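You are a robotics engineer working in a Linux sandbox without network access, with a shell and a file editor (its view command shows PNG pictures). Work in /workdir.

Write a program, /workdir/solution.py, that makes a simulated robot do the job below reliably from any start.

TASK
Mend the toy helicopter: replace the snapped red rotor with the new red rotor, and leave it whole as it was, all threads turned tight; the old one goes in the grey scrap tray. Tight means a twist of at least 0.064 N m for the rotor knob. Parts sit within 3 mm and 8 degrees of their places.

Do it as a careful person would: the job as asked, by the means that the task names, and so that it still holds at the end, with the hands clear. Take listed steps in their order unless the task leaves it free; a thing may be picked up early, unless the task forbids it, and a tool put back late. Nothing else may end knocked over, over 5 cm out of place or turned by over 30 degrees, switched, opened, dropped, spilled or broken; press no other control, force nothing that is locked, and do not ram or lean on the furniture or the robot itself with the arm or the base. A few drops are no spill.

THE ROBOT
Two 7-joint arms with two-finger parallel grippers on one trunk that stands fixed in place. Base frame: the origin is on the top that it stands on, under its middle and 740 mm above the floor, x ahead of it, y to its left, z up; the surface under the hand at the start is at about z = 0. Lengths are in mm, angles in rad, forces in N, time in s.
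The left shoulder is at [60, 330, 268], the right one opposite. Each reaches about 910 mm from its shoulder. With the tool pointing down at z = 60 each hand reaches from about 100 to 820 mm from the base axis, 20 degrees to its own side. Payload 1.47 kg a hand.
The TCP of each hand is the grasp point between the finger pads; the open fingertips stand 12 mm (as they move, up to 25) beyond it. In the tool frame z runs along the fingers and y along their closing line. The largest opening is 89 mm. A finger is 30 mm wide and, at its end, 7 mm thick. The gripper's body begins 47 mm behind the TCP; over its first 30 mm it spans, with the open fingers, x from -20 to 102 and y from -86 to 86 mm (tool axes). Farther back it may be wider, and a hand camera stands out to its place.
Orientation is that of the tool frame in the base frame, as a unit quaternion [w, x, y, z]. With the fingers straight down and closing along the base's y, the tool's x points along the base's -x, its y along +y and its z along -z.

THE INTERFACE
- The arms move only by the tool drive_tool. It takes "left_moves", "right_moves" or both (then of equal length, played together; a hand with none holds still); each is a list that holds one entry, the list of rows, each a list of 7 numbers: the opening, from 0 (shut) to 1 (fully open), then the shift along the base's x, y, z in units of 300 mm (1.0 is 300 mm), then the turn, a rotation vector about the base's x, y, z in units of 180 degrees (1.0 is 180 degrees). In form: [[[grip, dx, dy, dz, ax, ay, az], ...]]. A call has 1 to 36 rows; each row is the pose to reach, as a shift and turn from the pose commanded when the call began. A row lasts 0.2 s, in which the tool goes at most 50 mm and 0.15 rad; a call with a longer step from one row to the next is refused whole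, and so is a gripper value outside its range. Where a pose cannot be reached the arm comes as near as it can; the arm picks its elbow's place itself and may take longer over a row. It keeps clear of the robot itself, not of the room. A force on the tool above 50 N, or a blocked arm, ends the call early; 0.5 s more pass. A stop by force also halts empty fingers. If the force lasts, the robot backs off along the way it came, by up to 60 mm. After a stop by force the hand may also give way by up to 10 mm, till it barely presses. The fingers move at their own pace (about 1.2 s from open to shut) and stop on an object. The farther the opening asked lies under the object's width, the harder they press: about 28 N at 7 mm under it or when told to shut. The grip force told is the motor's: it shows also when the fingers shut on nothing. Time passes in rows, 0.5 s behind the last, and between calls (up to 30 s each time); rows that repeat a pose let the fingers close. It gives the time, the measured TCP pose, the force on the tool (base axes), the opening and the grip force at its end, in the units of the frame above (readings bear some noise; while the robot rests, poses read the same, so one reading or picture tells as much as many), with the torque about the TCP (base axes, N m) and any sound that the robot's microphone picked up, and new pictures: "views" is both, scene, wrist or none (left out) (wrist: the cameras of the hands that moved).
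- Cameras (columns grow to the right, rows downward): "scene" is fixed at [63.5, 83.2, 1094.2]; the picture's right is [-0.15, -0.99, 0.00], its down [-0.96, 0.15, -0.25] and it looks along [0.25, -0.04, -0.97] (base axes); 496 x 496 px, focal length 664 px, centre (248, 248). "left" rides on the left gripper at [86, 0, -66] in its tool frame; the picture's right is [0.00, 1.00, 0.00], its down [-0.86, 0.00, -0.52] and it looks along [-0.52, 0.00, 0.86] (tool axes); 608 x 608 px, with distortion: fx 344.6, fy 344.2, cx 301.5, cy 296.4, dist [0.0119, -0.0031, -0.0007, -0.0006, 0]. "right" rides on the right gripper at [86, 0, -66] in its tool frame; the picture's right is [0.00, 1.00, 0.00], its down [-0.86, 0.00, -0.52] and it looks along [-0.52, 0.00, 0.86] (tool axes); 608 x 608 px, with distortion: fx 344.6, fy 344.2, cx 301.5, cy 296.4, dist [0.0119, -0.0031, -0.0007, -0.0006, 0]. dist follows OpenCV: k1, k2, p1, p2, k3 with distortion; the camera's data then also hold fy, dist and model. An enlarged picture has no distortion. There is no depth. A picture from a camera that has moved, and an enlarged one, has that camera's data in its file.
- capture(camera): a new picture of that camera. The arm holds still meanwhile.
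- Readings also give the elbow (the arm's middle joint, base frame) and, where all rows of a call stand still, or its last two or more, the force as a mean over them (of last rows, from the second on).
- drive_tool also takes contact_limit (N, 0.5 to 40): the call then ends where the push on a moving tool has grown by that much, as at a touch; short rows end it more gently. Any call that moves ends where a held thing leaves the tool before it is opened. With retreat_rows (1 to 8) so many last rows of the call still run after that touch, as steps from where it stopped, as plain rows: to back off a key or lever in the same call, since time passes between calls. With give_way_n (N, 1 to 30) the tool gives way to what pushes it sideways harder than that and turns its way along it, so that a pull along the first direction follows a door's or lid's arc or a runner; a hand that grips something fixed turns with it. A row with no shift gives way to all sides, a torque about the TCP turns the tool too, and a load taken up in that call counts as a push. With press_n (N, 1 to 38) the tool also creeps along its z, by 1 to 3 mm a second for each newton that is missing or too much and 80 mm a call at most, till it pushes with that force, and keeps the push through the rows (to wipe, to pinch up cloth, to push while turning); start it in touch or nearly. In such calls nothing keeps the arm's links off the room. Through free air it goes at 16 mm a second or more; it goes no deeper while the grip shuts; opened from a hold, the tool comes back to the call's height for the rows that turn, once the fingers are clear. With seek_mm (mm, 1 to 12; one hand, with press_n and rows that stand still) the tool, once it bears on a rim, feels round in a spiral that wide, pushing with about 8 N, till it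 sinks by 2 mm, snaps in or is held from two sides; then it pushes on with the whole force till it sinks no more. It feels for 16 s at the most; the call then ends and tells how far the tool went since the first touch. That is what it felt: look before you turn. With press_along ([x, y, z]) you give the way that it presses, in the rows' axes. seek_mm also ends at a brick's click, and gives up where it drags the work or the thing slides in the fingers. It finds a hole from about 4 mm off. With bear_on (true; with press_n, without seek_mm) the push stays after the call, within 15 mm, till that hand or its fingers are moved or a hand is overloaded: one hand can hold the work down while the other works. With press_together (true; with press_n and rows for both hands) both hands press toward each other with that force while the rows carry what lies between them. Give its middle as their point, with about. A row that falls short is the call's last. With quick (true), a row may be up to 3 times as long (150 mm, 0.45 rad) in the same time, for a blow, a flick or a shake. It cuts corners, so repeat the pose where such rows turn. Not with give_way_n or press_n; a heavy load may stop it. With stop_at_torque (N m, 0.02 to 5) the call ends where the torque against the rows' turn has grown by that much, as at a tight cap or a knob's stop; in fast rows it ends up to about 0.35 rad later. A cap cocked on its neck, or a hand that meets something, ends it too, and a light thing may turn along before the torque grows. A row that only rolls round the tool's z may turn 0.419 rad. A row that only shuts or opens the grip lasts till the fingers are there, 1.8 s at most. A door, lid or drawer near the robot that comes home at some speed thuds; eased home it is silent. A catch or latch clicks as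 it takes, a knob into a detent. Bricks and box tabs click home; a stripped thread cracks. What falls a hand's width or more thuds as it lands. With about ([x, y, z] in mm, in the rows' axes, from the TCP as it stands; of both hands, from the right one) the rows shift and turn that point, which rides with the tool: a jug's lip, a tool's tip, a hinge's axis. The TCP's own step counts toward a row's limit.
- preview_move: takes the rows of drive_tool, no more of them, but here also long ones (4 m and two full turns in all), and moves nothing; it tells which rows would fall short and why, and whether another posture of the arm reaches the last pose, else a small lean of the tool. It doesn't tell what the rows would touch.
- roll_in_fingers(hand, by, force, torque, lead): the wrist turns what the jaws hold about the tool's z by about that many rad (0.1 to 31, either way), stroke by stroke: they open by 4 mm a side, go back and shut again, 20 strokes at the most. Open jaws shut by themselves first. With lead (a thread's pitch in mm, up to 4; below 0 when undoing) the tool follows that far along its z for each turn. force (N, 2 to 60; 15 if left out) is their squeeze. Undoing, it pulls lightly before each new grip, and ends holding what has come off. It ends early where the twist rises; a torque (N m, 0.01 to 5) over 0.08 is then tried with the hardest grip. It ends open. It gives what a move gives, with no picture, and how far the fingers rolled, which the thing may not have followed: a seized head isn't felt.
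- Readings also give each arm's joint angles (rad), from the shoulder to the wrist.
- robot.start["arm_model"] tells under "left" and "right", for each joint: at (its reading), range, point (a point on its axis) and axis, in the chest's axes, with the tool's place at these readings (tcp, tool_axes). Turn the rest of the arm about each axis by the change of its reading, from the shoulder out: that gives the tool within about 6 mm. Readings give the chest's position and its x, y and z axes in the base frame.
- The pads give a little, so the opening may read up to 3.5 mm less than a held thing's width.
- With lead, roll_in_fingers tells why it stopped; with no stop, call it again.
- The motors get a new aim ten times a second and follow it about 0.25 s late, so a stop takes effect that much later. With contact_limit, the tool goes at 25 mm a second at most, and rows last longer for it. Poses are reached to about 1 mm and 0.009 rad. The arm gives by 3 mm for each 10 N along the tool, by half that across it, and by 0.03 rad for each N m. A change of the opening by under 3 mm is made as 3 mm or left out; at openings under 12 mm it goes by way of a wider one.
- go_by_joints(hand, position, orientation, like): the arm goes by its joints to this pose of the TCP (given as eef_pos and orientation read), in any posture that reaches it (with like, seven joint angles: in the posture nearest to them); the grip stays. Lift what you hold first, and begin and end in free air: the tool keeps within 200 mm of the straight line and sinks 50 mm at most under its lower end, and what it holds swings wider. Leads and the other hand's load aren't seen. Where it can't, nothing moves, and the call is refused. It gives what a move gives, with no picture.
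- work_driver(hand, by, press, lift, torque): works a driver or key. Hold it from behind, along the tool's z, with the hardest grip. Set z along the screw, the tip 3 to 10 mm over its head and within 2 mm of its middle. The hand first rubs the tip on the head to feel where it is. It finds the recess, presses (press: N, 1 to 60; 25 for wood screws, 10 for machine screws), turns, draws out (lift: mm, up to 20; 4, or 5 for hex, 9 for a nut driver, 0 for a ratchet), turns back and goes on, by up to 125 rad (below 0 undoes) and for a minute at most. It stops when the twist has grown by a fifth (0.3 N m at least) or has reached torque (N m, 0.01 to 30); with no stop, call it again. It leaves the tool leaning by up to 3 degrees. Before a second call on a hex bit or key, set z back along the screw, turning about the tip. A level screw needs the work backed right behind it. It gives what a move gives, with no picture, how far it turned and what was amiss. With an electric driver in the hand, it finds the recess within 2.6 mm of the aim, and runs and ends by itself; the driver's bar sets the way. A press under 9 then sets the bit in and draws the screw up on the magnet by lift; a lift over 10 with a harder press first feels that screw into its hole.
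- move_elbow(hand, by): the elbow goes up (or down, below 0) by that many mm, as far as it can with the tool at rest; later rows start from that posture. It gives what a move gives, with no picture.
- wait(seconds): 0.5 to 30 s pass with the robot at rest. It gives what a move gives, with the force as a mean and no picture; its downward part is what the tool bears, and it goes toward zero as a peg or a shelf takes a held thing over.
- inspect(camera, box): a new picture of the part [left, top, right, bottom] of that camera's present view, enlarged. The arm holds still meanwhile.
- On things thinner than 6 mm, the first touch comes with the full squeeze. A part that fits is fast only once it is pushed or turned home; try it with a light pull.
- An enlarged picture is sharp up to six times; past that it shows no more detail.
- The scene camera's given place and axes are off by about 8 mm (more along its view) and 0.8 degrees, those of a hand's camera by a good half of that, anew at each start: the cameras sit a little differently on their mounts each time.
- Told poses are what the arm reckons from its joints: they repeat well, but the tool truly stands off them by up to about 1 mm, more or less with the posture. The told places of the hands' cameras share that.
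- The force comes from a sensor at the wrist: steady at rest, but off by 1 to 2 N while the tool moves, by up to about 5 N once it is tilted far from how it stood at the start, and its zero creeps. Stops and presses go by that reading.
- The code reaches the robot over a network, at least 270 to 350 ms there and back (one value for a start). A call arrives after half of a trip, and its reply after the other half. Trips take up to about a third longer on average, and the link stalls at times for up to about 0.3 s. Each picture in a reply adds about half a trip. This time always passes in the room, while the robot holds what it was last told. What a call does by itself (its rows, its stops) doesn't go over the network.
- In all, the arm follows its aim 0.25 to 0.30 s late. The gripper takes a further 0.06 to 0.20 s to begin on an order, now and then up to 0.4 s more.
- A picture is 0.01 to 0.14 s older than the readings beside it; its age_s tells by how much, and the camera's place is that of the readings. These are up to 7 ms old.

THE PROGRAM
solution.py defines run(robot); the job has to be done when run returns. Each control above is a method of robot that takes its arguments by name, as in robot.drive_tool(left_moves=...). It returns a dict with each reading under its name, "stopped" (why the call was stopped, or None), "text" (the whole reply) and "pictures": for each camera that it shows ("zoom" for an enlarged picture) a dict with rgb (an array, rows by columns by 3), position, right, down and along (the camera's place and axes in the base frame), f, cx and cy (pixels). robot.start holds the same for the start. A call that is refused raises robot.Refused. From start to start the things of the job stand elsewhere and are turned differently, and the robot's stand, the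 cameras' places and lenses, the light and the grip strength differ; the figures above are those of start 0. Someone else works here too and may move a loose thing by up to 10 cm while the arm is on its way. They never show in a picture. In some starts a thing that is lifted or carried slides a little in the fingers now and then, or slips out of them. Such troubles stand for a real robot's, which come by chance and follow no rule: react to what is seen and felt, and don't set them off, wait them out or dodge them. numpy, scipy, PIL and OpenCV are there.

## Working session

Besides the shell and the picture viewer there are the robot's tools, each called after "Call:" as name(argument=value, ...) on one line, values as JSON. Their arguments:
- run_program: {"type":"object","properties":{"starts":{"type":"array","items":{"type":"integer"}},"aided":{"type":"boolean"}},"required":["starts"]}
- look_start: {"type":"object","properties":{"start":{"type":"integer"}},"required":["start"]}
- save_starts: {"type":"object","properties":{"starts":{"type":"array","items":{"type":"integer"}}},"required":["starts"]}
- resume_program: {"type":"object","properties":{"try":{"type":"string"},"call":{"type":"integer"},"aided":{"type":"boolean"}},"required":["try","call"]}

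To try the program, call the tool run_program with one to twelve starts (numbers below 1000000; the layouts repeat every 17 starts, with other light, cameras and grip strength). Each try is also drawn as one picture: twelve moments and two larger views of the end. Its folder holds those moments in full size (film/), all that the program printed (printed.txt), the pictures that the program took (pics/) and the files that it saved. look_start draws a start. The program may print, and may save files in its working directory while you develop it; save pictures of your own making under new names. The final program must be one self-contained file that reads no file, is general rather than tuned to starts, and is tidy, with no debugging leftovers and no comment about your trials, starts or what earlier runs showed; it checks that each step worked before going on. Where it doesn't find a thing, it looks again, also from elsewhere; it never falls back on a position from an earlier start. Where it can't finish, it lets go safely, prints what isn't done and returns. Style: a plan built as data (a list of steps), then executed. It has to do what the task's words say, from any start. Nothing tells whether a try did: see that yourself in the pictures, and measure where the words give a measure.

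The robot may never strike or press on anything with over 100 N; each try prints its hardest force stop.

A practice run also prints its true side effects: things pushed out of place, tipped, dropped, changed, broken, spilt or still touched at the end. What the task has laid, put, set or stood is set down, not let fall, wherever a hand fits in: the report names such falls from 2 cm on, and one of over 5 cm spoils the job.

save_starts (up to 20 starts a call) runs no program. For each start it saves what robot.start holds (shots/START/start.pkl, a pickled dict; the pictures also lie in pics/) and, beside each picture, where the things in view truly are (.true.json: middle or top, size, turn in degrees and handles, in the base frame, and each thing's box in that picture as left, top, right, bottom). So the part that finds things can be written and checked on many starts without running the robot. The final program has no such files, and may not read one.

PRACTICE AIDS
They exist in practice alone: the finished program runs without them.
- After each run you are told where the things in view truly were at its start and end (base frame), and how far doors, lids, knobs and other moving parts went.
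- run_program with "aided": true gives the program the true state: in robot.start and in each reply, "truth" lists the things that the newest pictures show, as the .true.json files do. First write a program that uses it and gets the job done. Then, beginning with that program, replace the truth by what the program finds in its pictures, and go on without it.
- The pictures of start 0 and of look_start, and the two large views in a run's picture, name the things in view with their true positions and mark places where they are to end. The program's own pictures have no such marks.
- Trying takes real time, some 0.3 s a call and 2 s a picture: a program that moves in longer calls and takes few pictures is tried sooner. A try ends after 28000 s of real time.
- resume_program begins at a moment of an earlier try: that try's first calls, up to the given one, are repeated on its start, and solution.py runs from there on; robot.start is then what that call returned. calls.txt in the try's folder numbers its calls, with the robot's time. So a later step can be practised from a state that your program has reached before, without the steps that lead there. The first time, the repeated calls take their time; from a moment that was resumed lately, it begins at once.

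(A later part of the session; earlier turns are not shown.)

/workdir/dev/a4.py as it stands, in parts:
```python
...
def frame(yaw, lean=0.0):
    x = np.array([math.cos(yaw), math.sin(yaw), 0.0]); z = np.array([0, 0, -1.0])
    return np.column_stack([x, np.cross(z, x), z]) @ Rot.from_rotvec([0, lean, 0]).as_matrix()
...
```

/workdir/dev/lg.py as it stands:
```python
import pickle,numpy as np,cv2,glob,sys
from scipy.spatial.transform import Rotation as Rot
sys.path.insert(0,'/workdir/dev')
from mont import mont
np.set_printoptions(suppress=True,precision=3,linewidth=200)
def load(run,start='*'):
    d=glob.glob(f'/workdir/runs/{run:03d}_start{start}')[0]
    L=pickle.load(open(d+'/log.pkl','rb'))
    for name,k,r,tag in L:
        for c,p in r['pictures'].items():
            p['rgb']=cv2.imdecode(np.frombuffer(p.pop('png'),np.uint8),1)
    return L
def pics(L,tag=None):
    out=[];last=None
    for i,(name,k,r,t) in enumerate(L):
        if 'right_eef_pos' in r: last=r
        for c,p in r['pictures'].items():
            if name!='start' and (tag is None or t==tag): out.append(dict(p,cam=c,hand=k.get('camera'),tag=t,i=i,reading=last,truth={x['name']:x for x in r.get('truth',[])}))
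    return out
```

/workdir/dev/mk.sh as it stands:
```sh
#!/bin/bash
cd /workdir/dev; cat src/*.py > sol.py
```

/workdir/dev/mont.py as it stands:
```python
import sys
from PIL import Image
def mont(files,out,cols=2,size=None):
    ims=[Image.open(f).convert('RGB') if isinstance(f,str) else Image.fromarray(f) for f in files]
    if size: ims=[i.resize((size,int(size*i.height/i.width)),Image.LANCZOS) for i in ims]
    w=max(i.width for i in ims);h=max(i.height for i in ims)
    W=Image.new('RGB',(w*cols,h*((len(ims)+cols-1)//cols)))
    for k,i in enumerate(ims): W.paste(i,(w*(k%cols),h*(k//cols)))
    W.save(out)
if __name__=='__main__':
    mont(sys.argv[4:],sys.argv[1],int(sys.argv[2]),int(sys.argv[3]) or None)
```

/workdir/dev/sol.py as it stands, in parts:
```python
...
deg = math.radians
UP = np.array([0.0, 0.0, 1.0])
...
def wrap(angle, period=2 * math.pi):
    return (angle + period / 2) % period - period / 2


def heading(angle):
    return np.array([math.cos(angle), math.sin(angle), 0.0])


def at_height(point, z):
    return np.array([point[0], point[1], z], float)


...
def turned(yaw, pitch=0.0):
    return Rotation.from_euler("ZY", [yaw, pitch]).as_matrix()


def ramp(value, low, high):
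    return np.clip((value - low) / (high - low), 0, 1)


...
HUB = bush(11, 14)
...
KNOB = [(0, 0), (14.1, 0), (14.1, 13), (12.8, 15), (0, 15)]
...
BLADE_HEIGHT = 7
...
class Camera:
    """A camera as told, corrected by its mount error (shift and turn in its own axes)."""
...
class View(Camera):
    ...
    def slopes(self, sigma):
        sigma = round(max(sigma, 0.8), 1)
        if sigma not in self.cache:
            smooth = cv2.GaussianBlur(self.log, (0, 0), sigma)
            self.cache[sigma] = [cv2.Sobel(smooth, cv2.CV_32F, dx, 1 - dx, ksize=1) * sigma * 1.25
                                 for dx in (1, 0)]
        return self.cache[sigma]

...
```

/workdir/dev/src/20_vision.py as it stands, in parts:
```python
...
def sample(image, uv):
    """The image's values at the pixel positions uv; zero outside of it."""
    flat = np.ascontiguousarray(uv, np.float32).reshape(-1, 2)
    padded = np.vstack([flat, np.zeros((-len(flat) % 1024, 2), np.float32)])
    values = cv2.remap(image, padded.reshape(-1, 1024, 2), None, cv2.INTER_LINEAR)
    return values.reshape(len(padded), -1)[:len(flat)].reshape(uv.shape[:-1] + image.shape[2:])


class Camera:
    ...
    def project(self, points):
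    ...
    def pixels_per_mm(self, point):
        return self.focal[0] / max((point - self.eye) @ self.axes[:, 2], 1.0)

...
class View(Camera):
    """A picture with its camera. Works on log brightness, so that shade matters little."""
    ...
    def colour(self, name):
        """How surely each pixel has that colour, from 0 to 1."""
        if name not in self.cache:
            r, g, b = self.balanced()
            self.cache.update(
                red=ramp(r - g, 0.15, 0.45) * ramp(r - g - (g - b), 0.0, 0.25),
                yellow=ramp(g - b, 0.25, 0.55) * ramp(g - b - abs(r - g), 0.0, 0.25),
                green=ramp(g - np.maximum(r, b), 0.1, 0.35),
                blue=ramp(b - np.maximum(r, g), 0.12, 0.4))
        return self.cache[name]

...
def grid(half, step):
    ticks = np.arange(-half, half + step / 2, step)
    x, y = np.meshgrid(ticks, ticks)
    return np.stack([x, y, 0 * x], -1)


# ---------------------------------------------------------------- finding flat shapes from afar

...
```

View /tmp/a.png

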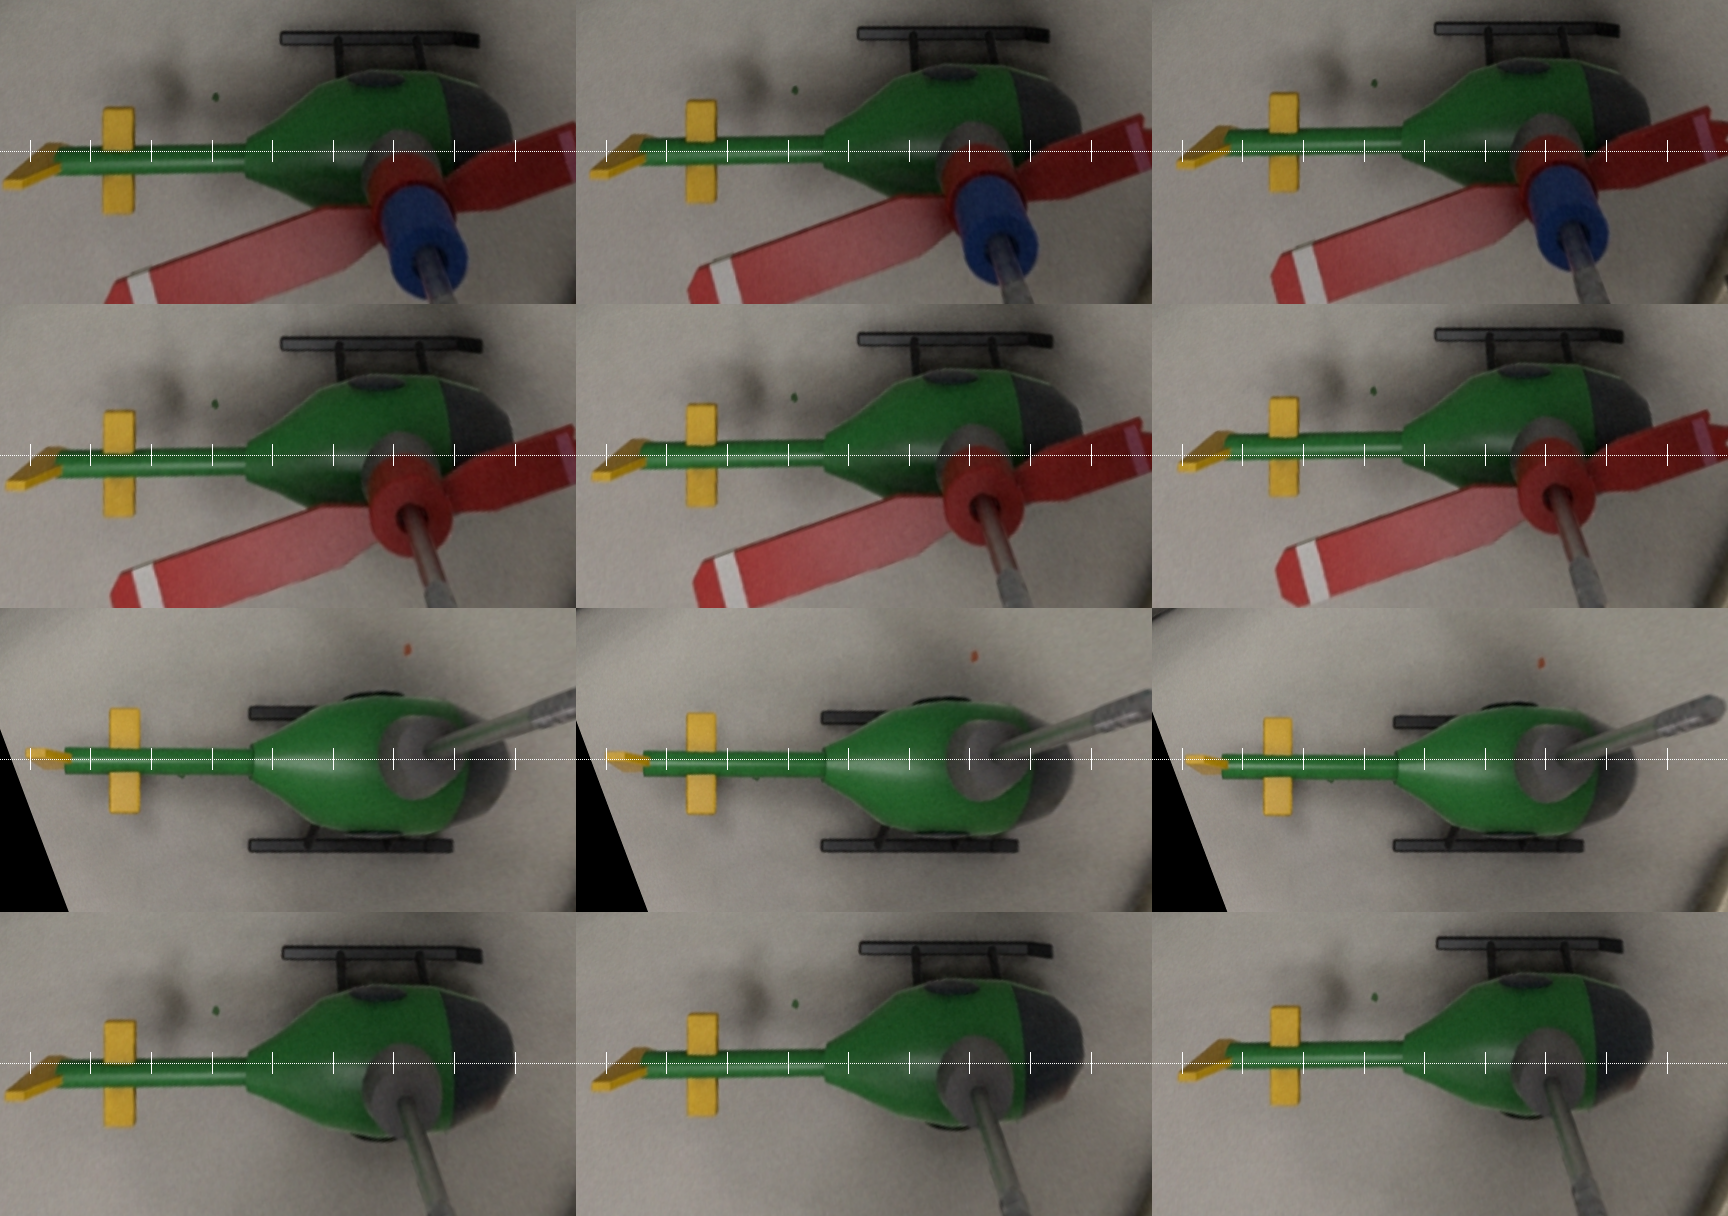

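```bash
cd /workdir/dev; python3 - <<'E'
s=open('src/20_vision.py').read()
s=s[:s.index('# ---------------------------------------------------------------- finding flat shapes')]
s=s.replace('''            self.cache.update(
                red=ramp(r - g, 0.15, 0.45) * ramp(r - g - (g - b), 0.0, 0.25),
                yellow=ramp(g - b, 0.25, 0.55) * ramp(g - b - abs(r - g), 0.0, 0.25),
                green=ramp(g - np.maximum(r, b), 0.1, 0.35),
                blue=ramp(b - np.maximum(r, g), 0.12, 0.4))
''','''            grey = (r + g + b) / 3
            closed = cv2.morphologyEx(grey, cv2.MORPH_CLOSE, np.ones((17, 17), np.uint8))
            self.cache.update(
                red=ramp(r - g, 0.12, 0.4) * ramp(r - g - (g - b), 0.0, 0.2),
                yellow=ramp(g - b, 0.22, 0.45) * ramp(g - b - abs(r - g), 0.0, 0.2),
                green=ramp(g - np.maximum(r, b), 0.08, 0.3),
                blue=ramp(b - np.maximum(r, g), 0.12, 0.4),
                rim=ramp(closed - grey, 0.04, 0.25))
''').replace('How surely each pixel has that colour, from 0 to 1.','How surely each pixel has that colour ("rim" is a dark line), from 0 to 1.')
open('src/20_vision.py','w').write(s)
E
cat > src/30_shapes.py <<'E'
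# ---------------------------------------------------------------- shapes seen from afar

class Strip:
    """A level strip of one colour, as weighted points that set it off against its flanks."""

    def __init__(self, colour, start, end, half_width, z):
        start, end = np.array([*start, z], float), np.array([*end, z], float)
        length = np.linalg.norm(end - start)
        along, across = np.meshgrid(np.linspace(0, 1, int(length / 2) + 1), np.linspace(-2, 2, 17))
        side = np.cross(UP, end - start) / length * half_width
        core, flanks = np.exp(-(across / 0.7) ** 2), abs(across) >= 1.5
        self.colour, self.z = colour, z
        self.points = (start + along[..., None] * (end - start) + across[..., None] * side).reshape(-1, 3)
        self.weights = (core / core.sum() - flanks / flanks.sum()).ravel()

    def match(self, view, place, yaw):
        uv = view.project(place + self.points @ turned(yaw).T)
        return float(sample(view.colour(self.colour), uv) @ self.weights)

    def kernel(self, yaw, step, size):
        cells = np.rint(self.points @ turned(yaw).T / step).astype(int) + size
        kernel = np.zeros((2 * size + 1, 2 * size + 1), np.float32)
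        np.add.at(kernel, (cells[:, 1], cells[:, 0]), self.weights)
        return kernel


def rotor_shape(colour, front, rear):
    spans = [(20, front / 2 + 2), (front / 2 + 2, front), (-20, -rear / 2 - 2), (-rear / 2 - 2, -rear)]
    return [Strip(colour, (a, 0), (b, 0), 9.5, BLADE_HEIGHT) for a, b in spans]


HELICOPTER = [Strip("green", (-104, 0), (-52, 0), 4.5, 50), Strip("green", (-38, 0), (-22, 0), 15, 46),
              Strip("yellow", (-89, 7), (-89, 15), 5, 50), Strip("yellow", (-89, -7), (-89, -15), 5, 50)]
TRAY = ([Strip("rim", (-100, y), (100, y), 6, 14) for y in (-67, 67)]
        + [Strip("rim", (x, -50), (x, 50), 6, 14) for x in (-117, 117)])


def blend(scores):
    """All strips of a shape should match; the worst counts most."""
    return 0.35 * np.min(scores, 0) + 0.65 * np.mean(scores, 0)


def match(view, shape, place, yaw):
    return blend([strip.match(view, place, yaw) for strip in shape])


def refine(view, shape, place, yaw, slack=4.0):
    """The best place, yaw and score near the given ones; the place may give by about slack."""
    def cost(change):
        shifted = place + slack * np.array([change[0], change[1], 0])
        return 0.01 * (change[0] ** 2 + change[1] ** 2) - match(view, shape, shifted, yaw + change[2])

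    simplex = np.vstack([np.zeros(3), np.diag([0.5, 0.5, deg(2)])])
    x, y, turn = minimize(cost, np.zeros(3), method="Nelder-Mead",
                          options=dict(initial_simplex=simplex, xatol=2e-3, fatol=1e-4)).x
    place = place + slack * np.array([x, y, 0])
    return place, yaw + turn, match(view, shape, place, yaw + turn)


def find_yaw(view, shape, place):
    """The yaw and score of a shape whose place is known."""
    yaw = max(np.arange(0, 2 * math.pi, deg(2)), key=lambda a: match(view, shape, place, a))
    return refine(view, shape, place, yaw, slack=0.7)[1:]


def find_shape(view, shape, middle, reach, allowed=None):
    """The best place, yaw and score of a shape within reach of middle and at its height."""
    step = 3.0
    size = int(max(np.linalg.norm(strip.points[:, :2], axis=1).max() for strip in shape) / step) + 2
    area = middle + grid(step * (math.ceil(reach / step) + size), step)
    sigma = max(0.4 * step * view.pixels_per_mm(middle), 0.5)
    maps = [sample(cv2.GaussianBlur(view.colour(strip.colour), (0, 0), min(sigma, 3)),
                   view.project(area + strip.z * UP)) for strip in shape]
    usable = np.linalg.norm(area - middle, axis=-1) <= reach
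    if allowed is not None:
        usable &= allowed(area)
    best, place, yaw = -2.0, middle, 0.0
    for angle in np.arange(0, 2 * math.pi, deg(4)):
        scores = [cv2.filter2D(image, -1, strip.kernel(angle, step, size), borderType=cv2.BORDER_CONSTANT)
                  for image, strip in zip(maps, shape)]
        score = np.where(usable, blend(scores), -1)
        cell = np.unravel_index(score.argmax(), score.shape)
        if score[cell] > best:
            best, place, yaw = score[cell], area[cell], angle
    return refine(view, shape, place, yaw)


E
./mk.sh; cat > v4.py <<'E'
from lg import *
from sol import *
import time
RED=rotor_shape('red',70,70); YEL=rotor_shape('yellow',70,70); OLD=rotor_shape('red',46,70)
for s in range(9):
    L=load(14,s); T={t['name']:t for t in L[0][2]['truth']}
    for p in pics(L): T={**p['truth'],**T}
    K=np.array(T['rotor knob']['centre'])
    for p in pics(L,'survey'):
        v=View(p,np.zeros(6)); mid=at_height(v.eye+v.axes[:,2]*300,0); out=[]; t0=time.time()
        for name,shape,z,tr,per in (('new',RED,4,'new red rotor',180),('yel',YEL,96,'yellow rotor',180),('heli',HELICOPTER,0,'toy helicopter',360),('tray',TRAY,0,'grey scrap tray',180)):
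            pl,yaw,sc=find_shape(v,shape,mid+z*UP,380)
            c=K if name=='heli' else np.array(T[tr]['centre'])
            d=(pl-c)[:2]
            out.append('%s %.2f (%4.0f %4.0f %5.1f)%s'%(name,sc,*d,wrap(np.degrees(yaw)-T[tr]['yaw'],per),' ' if np.hypot(*d)<15 else '*'))
        print(s,p['hand'][0],' '.join(out),'%.1fs'%(time.time()-t0))
E
python3 v4.py
```

```text
0 l new 0.00 (-445  628  64.7)* yel 0.16 (  59  122  51.5)* heli 0.25 (  14  170 -121.9)* tray 0.70 (   8    3  -0.6)  7.4s
0 r new 0.93 (   1   -3   0.3)  yel 0.83 (  -9   -3   0.6)  heli 0.57 (  10  -13   5.5)* tray 0.55 (   8 -397  17.3)* 7.2s
0 l new 0.58 (-225  120 -16.7)* yel 0.32 (  46   -7  -9.6)* heli 0.93 (  10    1   1.4)  tray 0.69 (  11    1  -0.1)  7.2s
0 r new 0.93 (   2   -6   1.0)  yel 0.83 ( -12   -2  -0.0)  heli 0.90 (   8   -8   3.7)  tray 0.50 (   9 -389  16.8)* 7.3s
1 l new 0.55 (-125  203  18.8)* yel 0.40 ( -36    2  10.7)* heli 0.90 (   4    1   1.9)  tray 0.65 (   3    1  -0.1)  7.5s
1 r new 0.93 (   4   -6   0.1)  yel 0.25 ( -87  -12  -6.0)* heli 0.29 ( 319 -471  48.3)* tray 0.52 (  28 -571   5.7)* 7.2s
1 l new 0.84 (   1   14  -0.9)  yel 0.86 ( -11   -1   0.8)  heli 0.92 (   4    1   1.8)  tray 0.59 (   4    4  -0.1)  7.4s
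1 r new 0.93 (   5   -5  -0.1)  yel 0.88 (   1   -7   0.8)  heli 0.50 (  10  -10   1.7)  tray 0.52 (  29 -558   5.9)* 7.3s
2 l new 0.54 (-146  241 -31.3)* yel 0.32 (   4    2   2.7)  heli 0.68 (  11   -3   7.2)  tray 0.67 (   2    5   0.2)  7.4s
2 r new 0.93 (  -2   -3  -0.8)  yel 0.38 (  -5   -6   3.7)  heli 0.38 ( 281 -336 -129.6)* tray 0.60 ( -38 -562  -6.0)* 7.4s
2 l new 0.62 (-182  230 -30.7)* yel 0.92 (  -1    2   0.3)  heli 0.91 (   4    1   2.2)  tray 0.62 (  -1    3   0.2)  7.4s
2 r new 0.93 (  -1   -3   0.2)  yel 0.84 ( -11    3   0.1)  heli 0.91 (   4   -9   3.7)  tray 0.57 ( -37 -551  -6.4)* 7.4s
3 l new 0.47 (-143  254  14.7)* yel 0.28 ( -29   16  11.3)* heli 0.87 (  -3   13   1.7)  tray 0.77 (  -2   13  -0.1)  7.3s
3 r new 0.93 (  -0    4  -0.8)  yel 0.27 ( -88   -8  -6.0)* heli 0.31 ( 267 -461  24.8)* tray 0.53 (  36 -573 -32.7)* 7.5s
3 l new 0.84 (-132  245  10.1)* yel 0.83 ( -16    7  -0.1)* heli 0.91 (   1    9   3.2)  tray 0.65 (  -2    8  -0.1)  7.7s
3 r new 0.93 (  -2    3  -0.4)  yel 0.87 (  -5    4  -0.2)  heli 0.45 (   7    1   2.9)  tray 0.42 (  35 -562 -32.6)* 7.7s
4 l new 0.52 (-119  241 -32.0)* yel 0.42 ( -18    0   3.4)* heli 0.73 (   2  -10   4.4)  tray 0.70 (  -0   -7   0.3)  7.6s
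4 r new 0.93 (   2   -2   0.7)  yel 0.02 ( -20 -747 -83.8)* heli 0.04 (-115 -726 -63.4)* tray 0.39 (  21 -587   3.4)* 7.6s
4 l new 0.74 (-146  242 -32.2)* yel 0.93 (  -7   -5   0.1)  heli 0.91 (   1  -11   4.4)  tray 0.33 (  -1  -10   0.1)  7.6s
4 r new 0.94 (   0   -8   0.9)  yel 0.85 ( -10    5   0.4)  heli 0.95 (   2   -4   1.1)  tray 0.37 (  19 -585   2.3)* 7.4s
5 l new 0.20 (-191  291  27.9)* yel 0.37 (  12   41  -0.4)* heli 0.74 (  -4    6   1.4)  tray 0.75 (   1    1  -0.7)  7.2s
5 r new 0.93 (   3    1  -0.7)  yel 0.22 ( -10  -20   3.2)* heli 0.30 (  21  -11  40.9)* tray 0.53 (  47 -598   5.2)* 7.4s
5 l new 0.94 (-186  312  53.1)* yel 0.88 (  -8   -4  -1.0)  heli 0.55 (   2    6   3.4)  tray 0.62 (   0    1  -0.7)  7.6s
5 r new 0.93 (   2    1   0.3)  yel 0.93 (   2    2   0.0)  heli 0.53 (  14   12   7.9)* tray 0.60 (  45 -588   5.2)* 7.6s
6 l new 0.53 ( -30  225  20.5)* yel 0.39 ( -26    1   7.8)* heli 0.90 (   6    5   1.9)  tray 0.58 (   6    1  -0.3)  7.7s
6 r new 0.95 (   6   -1   0.1)  yel 0.17 ( 217 -355  26.4)* heli 0.31 ( 238 -456  42.6)* tray 0.75 (  -9 -555  10.7)* 7.7s
6 l new 0.95 (   1    2   0.0)  yel 0.86 (  -4    1  -0.5)  heli 0.92 (   6    2   1.4)  tray 0.59 (   6   -1  -0.6)  7.4s
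6 r new 0.93 ( -16  271  15.5)* yel 0.82 (  -1   -3  -0.3)  heli 0.63 (  12   -6   2.5)  tray 0.54 (  -9 -543  10.8)* 7.4s
7 l new 0.00 ( 236  386  20.8)* yel 0.16 ( 230  220  -4.6)* heli 0.25 ( 282  298 -161.4)* tray 0.54 (   6    6   0.3)  7.5s
7 r new 0.95 (  -1   -4   0.2)  yel 0.87 ( -13    0   0.6)  heli 0.87 (   1    3   0.6)  tray 0.59 (  45 -560 -34.2)* 7.6s
7 l new 0.33 ( -62  253  27.8)* yel 0.25 (  92    8  -4.1)* heli 0.89 (   8    3   3.9)  tray 0.44 (   3   -2  -0.4)  7.6s
7 r new 0.72 ( -89  163  24.7)* yel 0.90 (  -9   -5   0.1)  heli 0.90 (   6   -3   3.4)  tray 0.47 (   4    3  -0.5)  7.5s
8 l new 0.00 (-117  302  -8.5)* yel 0.15 (  43  124  18.1)* heli 0.33 (  81  150 -174.7)* tray 0.75 (  -3   -5   0.1)  7.7s
8 r new 0.82 (   2   -5   0.4)  yel 0.82 (  -4   -6   0.1)  heli 0.68 (   9  -16   5.4)* tray 0.36 ( -12 -552 -22.2)* 7.4s
8 l new 0.59 (-159  220   2.1)* yel 0.89 ( -12   -7  -0.1)  heli 0.93 (  -3   -7   2.3)  tray 0.69 (  -4   -3   0.2)  7.5s
8 r new 0.92 (   3    0   0.4)  yel 0.79 (  -7   -1   0.0)  heli 0.89 (  10   -8   3.6)  tray 0.42 ( -12 -542 -21.5)* 7.6s
```

```bash
cd /workdir/dev; python3 - <<'E'
s=open('src/30_shapes.py').read()
old=s[s.index('def rotor_shape'):s.index('HELICOPTER =')]
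new='''def blade(colour, side):
    return [Strip(colour, (20 * side, 0), (40 * side, 0), 9.5, BLADE_HEIGHT),
            Strip(colour, (40 * side, 0), (70 * side, 0), 9.5, BLADE_HEIGHT),
            Strip(colour, (82 * side, -4), (82 * side, 4), 4, BLADE_HEIGHT)]


WHOLE_RED = blade("red", 1) + blade("red", -1)
WHOLE_YELLOW = blade("yellow", 1) + blade("yellow", -1)
SNAPPED_RED = blade("red", 1)[:1] + blade("red", -1)
'''
open('src/30_shapes.py','w').write(s.replace(old,new))
E
cat > src/40_outline.py <<'E'
# ---------------------------------------------------------------- round parts seen from near

def inside(section, r, z):
    result = np.zeros(r.shape, bool)
    for (r0, z0), (r1, z1) in zip(section, section[1:] + section[:1]):
        if z0 != z1:
            result ^= ((z0 > z) != (z1 > z)) & (r + 0.03 < r0 + (z - z0) * (r1 - r0) / (z1 - z0))
    return result


@dataclass
class Body:
    """Solids of revolution about one axis, with blades (yaw, height) that may hide them."""
    sections: list
    blades: list = field(default_factory=list)

    def edges(self, eye, spacing):
        """Points and directions of the edges that show from eye, all in the body's own frame."""
        points, directions = [], []
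        toward, reach = math.atan2(eye[1], eye[0]), math.hypot(eye[0], eye[1])
        for section in self.sections:
            for r, z in section:
                a = np.linspace(0, 2 * math.pi, int(2 * math.pi * r / spacing), endpoint=False)
                points.append(np.column_stack([r * np.cos(a), r * np.sin(a), 0 * a + z]))
                directions.append(np.column_stack([-np.sin(a), np.cos(a), 0 * a]))
            for (r0, z0), (r1, z1) in zip(section, section[1:]):
                if 0 < r0 == r1 < reach and z1 > z0:
                    z = np.linspace(z0, z1, int(min(z1 - z0, 16) / spacing))
                    for side in (-1, 1):
                        points.append(r0 * heading(toward + side * math.acos(r0 / reach)) + z[:, None] * UP)
                        directions.append(np.tile(UP, (len(z), 1)))
        points, directions = np.vstack(points), np.vstack(directions)
        rays = (eye - points) / np.linalg.norm(eye - points, axis=1, keepdims=True)
        probes = points[:, None] + rays[:, None] * (0.3 + 0.04 * np.arange(45)[:, None] ** 2)
        r, z = np.hypot(probes[..., 0], probes[..., 1]), probes[..., 2]
        hidden = np.any([inside(section, r, z) for section in self.sections], 0)
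        for yaw, height in self.blades:
            along, across = abs(probes @ heading(yaw)), abs(probes @ heading(yaw + math.pi / 2))
            hidden |= (r > 10.4) & (along < 86) & (across < np.minimum(0.4 * along + 1, 10)) & (abs(z - height) < 3)
        keep = ~hidden.any(1)
        return points[keep], directions[keep]

    def outline(self, view, place, attitude, spacing):
        points, directions = self.edges((view.eye - place) @ attitude, spacing)
        return points @ attitude.T, directions @ attitude.T


def support(view, outline, places, blur):
    """How well the picture's edges follow the outline at each of the places, up to 1."""
    points, directions = outline
    middle = places.mean(0)
    way = view.project(middle + points + 0.1 * directions) - view.project(middle + points)
    du, dv = (way / (np.linalg.norm(way, axis=1, keepdims=True) + 1e-9)).astype(np.float32).T[..., None]
    uv = view.project(places[:, None] + points)
    gu, gv = (sample(slope, uv) for slope in view.slopes(blur * view.pixels_per_mm(middle)))
    across = np.sqrt(((gu * dv - gv * du) ** 2).mean(-1))
    along = np.sqrt(((gu * du + gv * dv) ** 2).mean(-1))
    return (across / (across + 0.08) - along / (along + 0.08)).mean(1)


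def fit(view, body, guess, reach, depth=0.0, attitude=np.eye(3)):
    """The place and support of a body within reach of guess, and within depth along the view."""
    place = np.array(guess, float)
    for half, step, blur, spacing in ((reach, 0.8, 0.55, 1.8), (1.5, 0.25, 0.22, 1.0), (0.3, 0.075, 0.12, 0.6)):
        outline = body.outline(view, place, attitude, spacing)
        ray = place + outline[0].mean(0) - view.eye
        levels = np.linspace(-depth, depth, 2 * min(math.ceil(depth / (4 * step)), 4) + 1)
        layers = [place + level * ray / np.linalg.norm(ray) + grid(half, step).reshape(-1, 3) for level in levels]
        scores = np.concatenate([support(view, outline, layer, blur) for layer in layers])
        place = np.vstack(layers)[scores.argmax()]
        depth = min(depth, 6 * step)
    return place, scores.max()


def solve_mount(sightings, height):
    """Mount error of a camera and the place of a point of known height, from (picture, place) pairs."""
    local = []
    for picture, place in sightings:
        told = Camera(picture, np.zeros(6))
        local.append((place - told.eye) @ told.axes)

    def misfit(values):
        mount, point = values[:6], np.array([values[6], values[7], height])
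        cameras = [Camera(picture, mount) for picture, _ in sightings]
        errors = [camera.eye + camera.axes @ seen - point for camera, seen in zip(cameras, local)]
        return np.concatenate([np.ravel(errors) / 0.3, mount[:3] / 6, mount[3:] / 0.01])

    values = least_squares(misfit, [0] * 6 + list(sightings[0][1][:2])).x
    return values[:6], at_height(values[6:], height), 0.3 * abs(misfit(values)[:-6]).max()


E
./mk.sh; cat > v5.py <<'E'
from lg import *
from sol import *
import time
Z=np.zeros(6); out={}
for s in range(9):
    L=load(14,s)
    P=[p for p in pics(L) ]
    S=[];sc=[]; t0=time.time()
    for a,p in zip(P,P[1:]):
        if p['tag']=='cal' and p['cam']=='zoom':
            t=a['truth']['new red rotor']
            if s==1 and len(sc)<2: sc.append(0); continue
            x,q=fit(View(p,Z),Body([HUB],[(deg(t['yaw']),7)]),at_height(t['centre'],4),12,14); S.append((p,x+14*UP)); sc.append(q)
    m,pt,err=solve_mount(S,18); out[s]=m
    print(s,'hub ',m[:3],np.degrees(m[3:]),pt-t['centre'],'err %.2f'%err,np.array(sc),'%.1fs'%(time.time()-t0))
    S=[];sc=[];R=[]
    for a,p in zip(P,P[1:]):
        if p['tag']=='knob_near' and p['cam']=='zoom':
            t=a['truth']['rotor knob']
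            x,q=fit(View(p,Z),Body([KNOB]),at_height(t['centre'],111),12,14); S.append((p,x+15*UP)); sc.append(q)
            R.append(fit(View(p,m),Body([KNOB]),at_height(t['centre'],111),8,4)[0]-at_height(t['centre'],111))
    m,pt,err=solve_mount(S,126)
    print(s,'knob',m[:3],np.degrees(m[3:]),pt-t['centre'],'err %.2f'%err,np.array(sc)); print('     with hub mount',*R)
pickle.dump(out,open('/tmp/m14.pkl','wb'))
E
python3 v5.py
```

```text
0 hub  [-2.562  1.196 -0.401] [-0.022 -0.247  0.05 ] [0.687 0.061 7.   ] err 0.71 [0.539 0.552 0.444 0.467 0.593] 1.9s
0 knob [-2.914  1.082 -1.104] [-0.021 -0.077  0.001] [ 0.18  -0.168  7.   ] err 0.29 [0.43 0.41 0.43]
     with hub mount [ 0.529 -0.035 -0.502] [-0.046 -0.56  -0.702] [0.375 0.175 0.   ]
1 hub  [-3.248  3.9   -3.427] [-0.869 -0.174  0.162] [-0.81  -0.793  7.   ] err 0.22 [0.    0.    0.509 0.498 0.59 ] 1.1s
1 knob [-3.446  5.511 -3.99 ] [-0.161 -0.128 -0.014] [-0.814 -1.15   7.   ] err 0.50 [0.376 0.442 0.479]
     with hub mount [-0.455 -0.773 -0.511] [-1.018 -1.376 -0.514] [-0.99  -0.745 -0.301]
2 hub  [-1.738 -3.005 -4.174] [-0.326 -0.308  0.151] [1.065 0.442 7.   ] err 1.07 [0.468 0.444 0.43  0.426 0.568] 1.9s
2 knob [-2.458 -2.001 -5.552] [ 0.069 -0.062  0.002] [1.266 0.275 7.   ] err 0.49 [0.422 0.443 0.402]
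     with hub mount [ 1.63   0.538 -0.502] [ 1.007 -0.587 -1.562] [ 1.135  0.997 -1.273]
3 hub  [ 4.15  -2.059 -2.92 ] [-0.252 -0.159 -0.231] [1.035 0.327 7.   ] err 1.23 [0.532 0.534 0.447 0.467 0.586] 2.1s
3 knob [ 3.662 -1.245 -4.178] [ 0.017  0.089 -0.011] [0.768 0.103 7.   ] err 0.25 [0.415 0.428 0.439]
     with hub mount [ 1.277  0.167 -1.288] [ 0.458 -0.234 -0.977] [ 0.522  0.541 -0.986]
4 hub  [-4.556 -0.371  4.995] [ 0.219  0.063 -0.189] [-0.656  0.135  7.   ] err 5.47 [0.391 0.549 0.472 0.473 0.584] 1.9s
4 knob [-4.068 -1.51   5.268] [ 0.044 -0.087  0.017] [-0.725 -0.567  7.   ] err 0.20 [0.441 0.44  0.429]
     with hub mount [-0.    -0.349  0.49 ] [-1.056 -0.992  0.573] [-0.841  0.044  0.294]
5 hub  [ 0.663  2.662 -0.307] [-0.25   0.076 -0.055] [-0.087  0.142  7.   ] err 0.83 [0.536 0.496 0.446 0.518 0.597] 1.9s
5 knob [ 0.813  3.19  -1.47 ] [-0.069  0.006 -0.009] [-0.215  0.086  7.   ] err 0.22 [0.444 0.388 0.454]
     with hub mount [ 0.171  0.265 -1.105] [-0.41  -0.333 -1.009] [-0.353  0.503 -0.607]
6 hub  [ 0.535  5.445 -4.507] [-0.249 -0.095 -0.131] [-0.559  0.2    7.   ] err 0.67 [0.551 0.548 0.457 0.475 0.591] 1.9s
6 knob [ 0.427  5.775 -5.504] [-0.148  0.006 -0.012] [-0.215 -0.36   7.   ] err 0.14 [0.357 0.365 0.438]
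     with hub mount [ 0.239 -0.337 -0.821] [-0.616 -0.574 -0.816] [-0.24   0.127 -1.023]
7 hub  [-6.076  2.214  6.521] [0.387 0.73  0.147] [0.321 0.209 7.   ] err 2.32 [0.523 0.525 0.492 0.474 0.599] 2.0s
7 knob [-3.989  0.867  6.412] [ 0.021 -0.083  0.017] [0.191 0.306 7.   ] err 0.49 [0.41  0.447 0.424]
     with hub mount [ 0.395 -0.096 -0.203] [-0.004  0.242  0.495] [0.684 1.344 0.277]
8 hub  [-3.069  1.412 -8.768] [-0.5   -0.036  0.247] [-0.279  0.117  7.   ] err 0.68 [0.579 0.566 0.514 0.515 0.607] 1.9s
8 knob [-3.224  2.405 -8.958] [-0.084 -0.068  0.008] [-0.435 -0.281  7.   ] err 0.20 [0.352 0.411 0.365]
     with hub mount [-0.666 -0.133  0.41 ] [-0.265 -0.453  0.096] [-0.537 -0.268 -0.203]
```

```bash
cd /workdir/dev; python3 - <<'E'
s=open('src/40_outline.py').read()
old=s[s.index("        cameras = [Camera(picture, mount)"):s.index("    values = least_squares")]
new='''        errors = []
        for (picture, _), seen in zip(sightings, local):
            camera, distance = Camera(picture, mount), np.linalg.norm(seen)
            error = seen - (point - camera.eye) @ camera.axes
            doubt = max(1.0, (distance / 130) ** 3)
            errors.append(error - seen * (error @ seen) / distance ** 2 * (1 - 1 / doubt))
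        return np.concatenate([np.ravel(errors) / 0.3, mount[:3] / 6, mount[3:] / 0.01])

'''
open('src/40_outline.py','w').write(s.replace(old,new))
E
./mk.sh; python3 v5.py | grep hub; cat > v6.py <<'E'
from lg import *
from sol import *
M=pickle.load(open('/tmp/m14.pkl','rb'))
V=[]
for s in range(9):
    P=pics(load(14,s))
    for a,p in zip(P,P[1:]):
        if p['tag']=='knob_near' and p['cam']=='zoom' and len(V)<100:
            v=View(p,M[s]); x,q=fit(v,Body([KNOB]),at_height(a['truth']['rotor knob']['centre'],111),4,2); V.append((v,x)); v.cache.clear()
V=V[::2]
def prof(g): return [(0,g[4]),(g[0]-g[3],g[4]),(g[0],g[4]+g[3]),(g[0],15-g[1]),(g[2],15),(0,15)]
def total(g,X):
    return np.mean([support(v,Body([prof(g)]).outline(v,x,np.eye(3),.6),x[None],.12)[0] for (v,_),x in zip(V,X)])
g=np.array([14.1,2,12.8,0.01,0.])
X=[x for v,x in V]
for it in range(3):
    for k in range(5):
        cand=[g+np.eye(5)[k]*d for d in np.arange(-.6,.61,.1)]
        if k==3: cand=[c for c in cand if c[3]>0]
        sc=[total(c,X) for c in cand]; g=cand[int(np.argmax(sc))]
    X=[fit(v,Body([prof(g)]),at_height(x,111),1.6,0)[0] for v,x in V]
    print(g,max(sc))
print(np.array([fit(v,Body([prof(g)]),at_height(x,111),1.6,2)[0][2]-111 for v,x in V]))
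ims=[]
for (v,_),x in list(zip(V,X))[:6]:
    im=v.data['rgb'].copy()
    for u,w in v.project(x+Body([prof(g)]).outline(v,x,np.eye(3),1.5)[0]): cv2.circle(im,(int(u*16),int(w*16)),14,(0,255,255),-1,cv2.LINE_AA,4)
    ims.append(im)
mont(ims,'/tmp/a.png',3)
E
python3 v6.py
```

```text
0 hub  [-2.619  0.974 -0.22 ] [-0.091 -0.22   0.039] [0.677 0.014 7.   ] err 0.26 [0.539 0.552 0.444 0.467 0.593] 2.1s
     with hub mount [ 0.43   0.016 -0.501] [-0.05  -0.555 -0.801] [ 0.258  0.298 -0.296]
1 hub  [-3.263  4.268 -3.269] [-0.726 -0.167  0.161] [-0.809 -0.778  7.   ] err 0.27 [0.    0.    0.509 0.498 0.59 ] 1.3s
     with hub mount [-0.457 -0.774 -0.512] [-1.017 -1.374 -0.515] [-0.99  -0.747 -0.302]
2 hub  [-1.779 -2.53  -4.324] [-0.186 -0.287  0.134] [1.047 0.39  7.   ] err 0.26 [0.468 0.444 0.43  0.426 0.568] 2.1s
     with hub mount [ 1.769  0.575 -0.514] [ 1.1   -0.545 -1.271] [ 1.105  1.005 -1.079]
3 hub  [ 3.866 -1.506 -2.986] [-0.104 -0.05  -0.312] [0.897 0.21  7.   ] err 0.65 [0.532 0.534 0.447 0.467 0.586] 2.0s
     with hub mount [ 1.363  0.206 -1.   ] [ 0.431 -0.283 -0.685] [ 0.448  0.712 -0.989]
4 hub  [-4.431 -1.967  6.32 ] [-0.228  0.045 -0.011] [-0.391  0.064  7.   ] err 1.03 [0.391 0.549 0.472 0.473 0.584] 2.1s
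     with hub mount [-0.121 -0.368 -0.485] [-1.103 -1.114 -0.689] [-0.792 -0.012 -0.791]
5 hub  [ 0.542  3.    -0.287] [-0.153  0.133 -0.081] [-0.094  0.03   7.   ] err 0.49 [0.536 0.496 0.446 0.518 0.597] 2.2s
     with hub mount [ 0.243  0.341 -1.107] [-0.408 -0.481 -1.01 ] [-0.397  0.508 -0.508]
6 hub  [ 0.418  5.451 -4.236] [-0.246 -0.037 -0.147] [-0.572  0.067  7.   ] err 0.54 [0.551 0.548 0.457 0.475 0.591] 2.0s
     with hub mount [ 0.374 -0.28  -1.13 ] [-0.612 -0.7   -1.02 ] [-0.314  0.129 -1.022]
7 hub  [-6.052  1.577  7.102] [0.21  0.732 0.207] [0.389 0.154 7.   ] err 0.47 [0.523 0.525 0.492 0.474 0.599] 2.1s
     with hub mount [ 0.638 -0.184 -1.003] [ 0.001  0.25  -0.   ] [ 0.677  1.336 -0.21 ]
8 hub  [-3.139  1.409 -8.451] [-0.495  0.005  0.258] [-0.272  0.001  7.   ] err 0.37 [0.579 0.566 0.514 0.515 0.607] 1.9s
     with hub mount [-0.53  -0.065  0.107] [-0.406 -0.721 -0.407] [-0.64  -0.171 -0.505]
[14.1   2.1  12.8   0.11  0.2 ] 0.4361436285708713
[14.1   2.5  12.7   0.11  0.3 ] 0.4305508187250198
[14.1   2.5  12.7   0.11  0.4 ] 0.43547540533749995
[ 0.     0.302  0.306  0.104 -0.491 -0.496 -0.296 -0.192 -0.302 -0.305 -0.514  0.     0.304  0.303]
```

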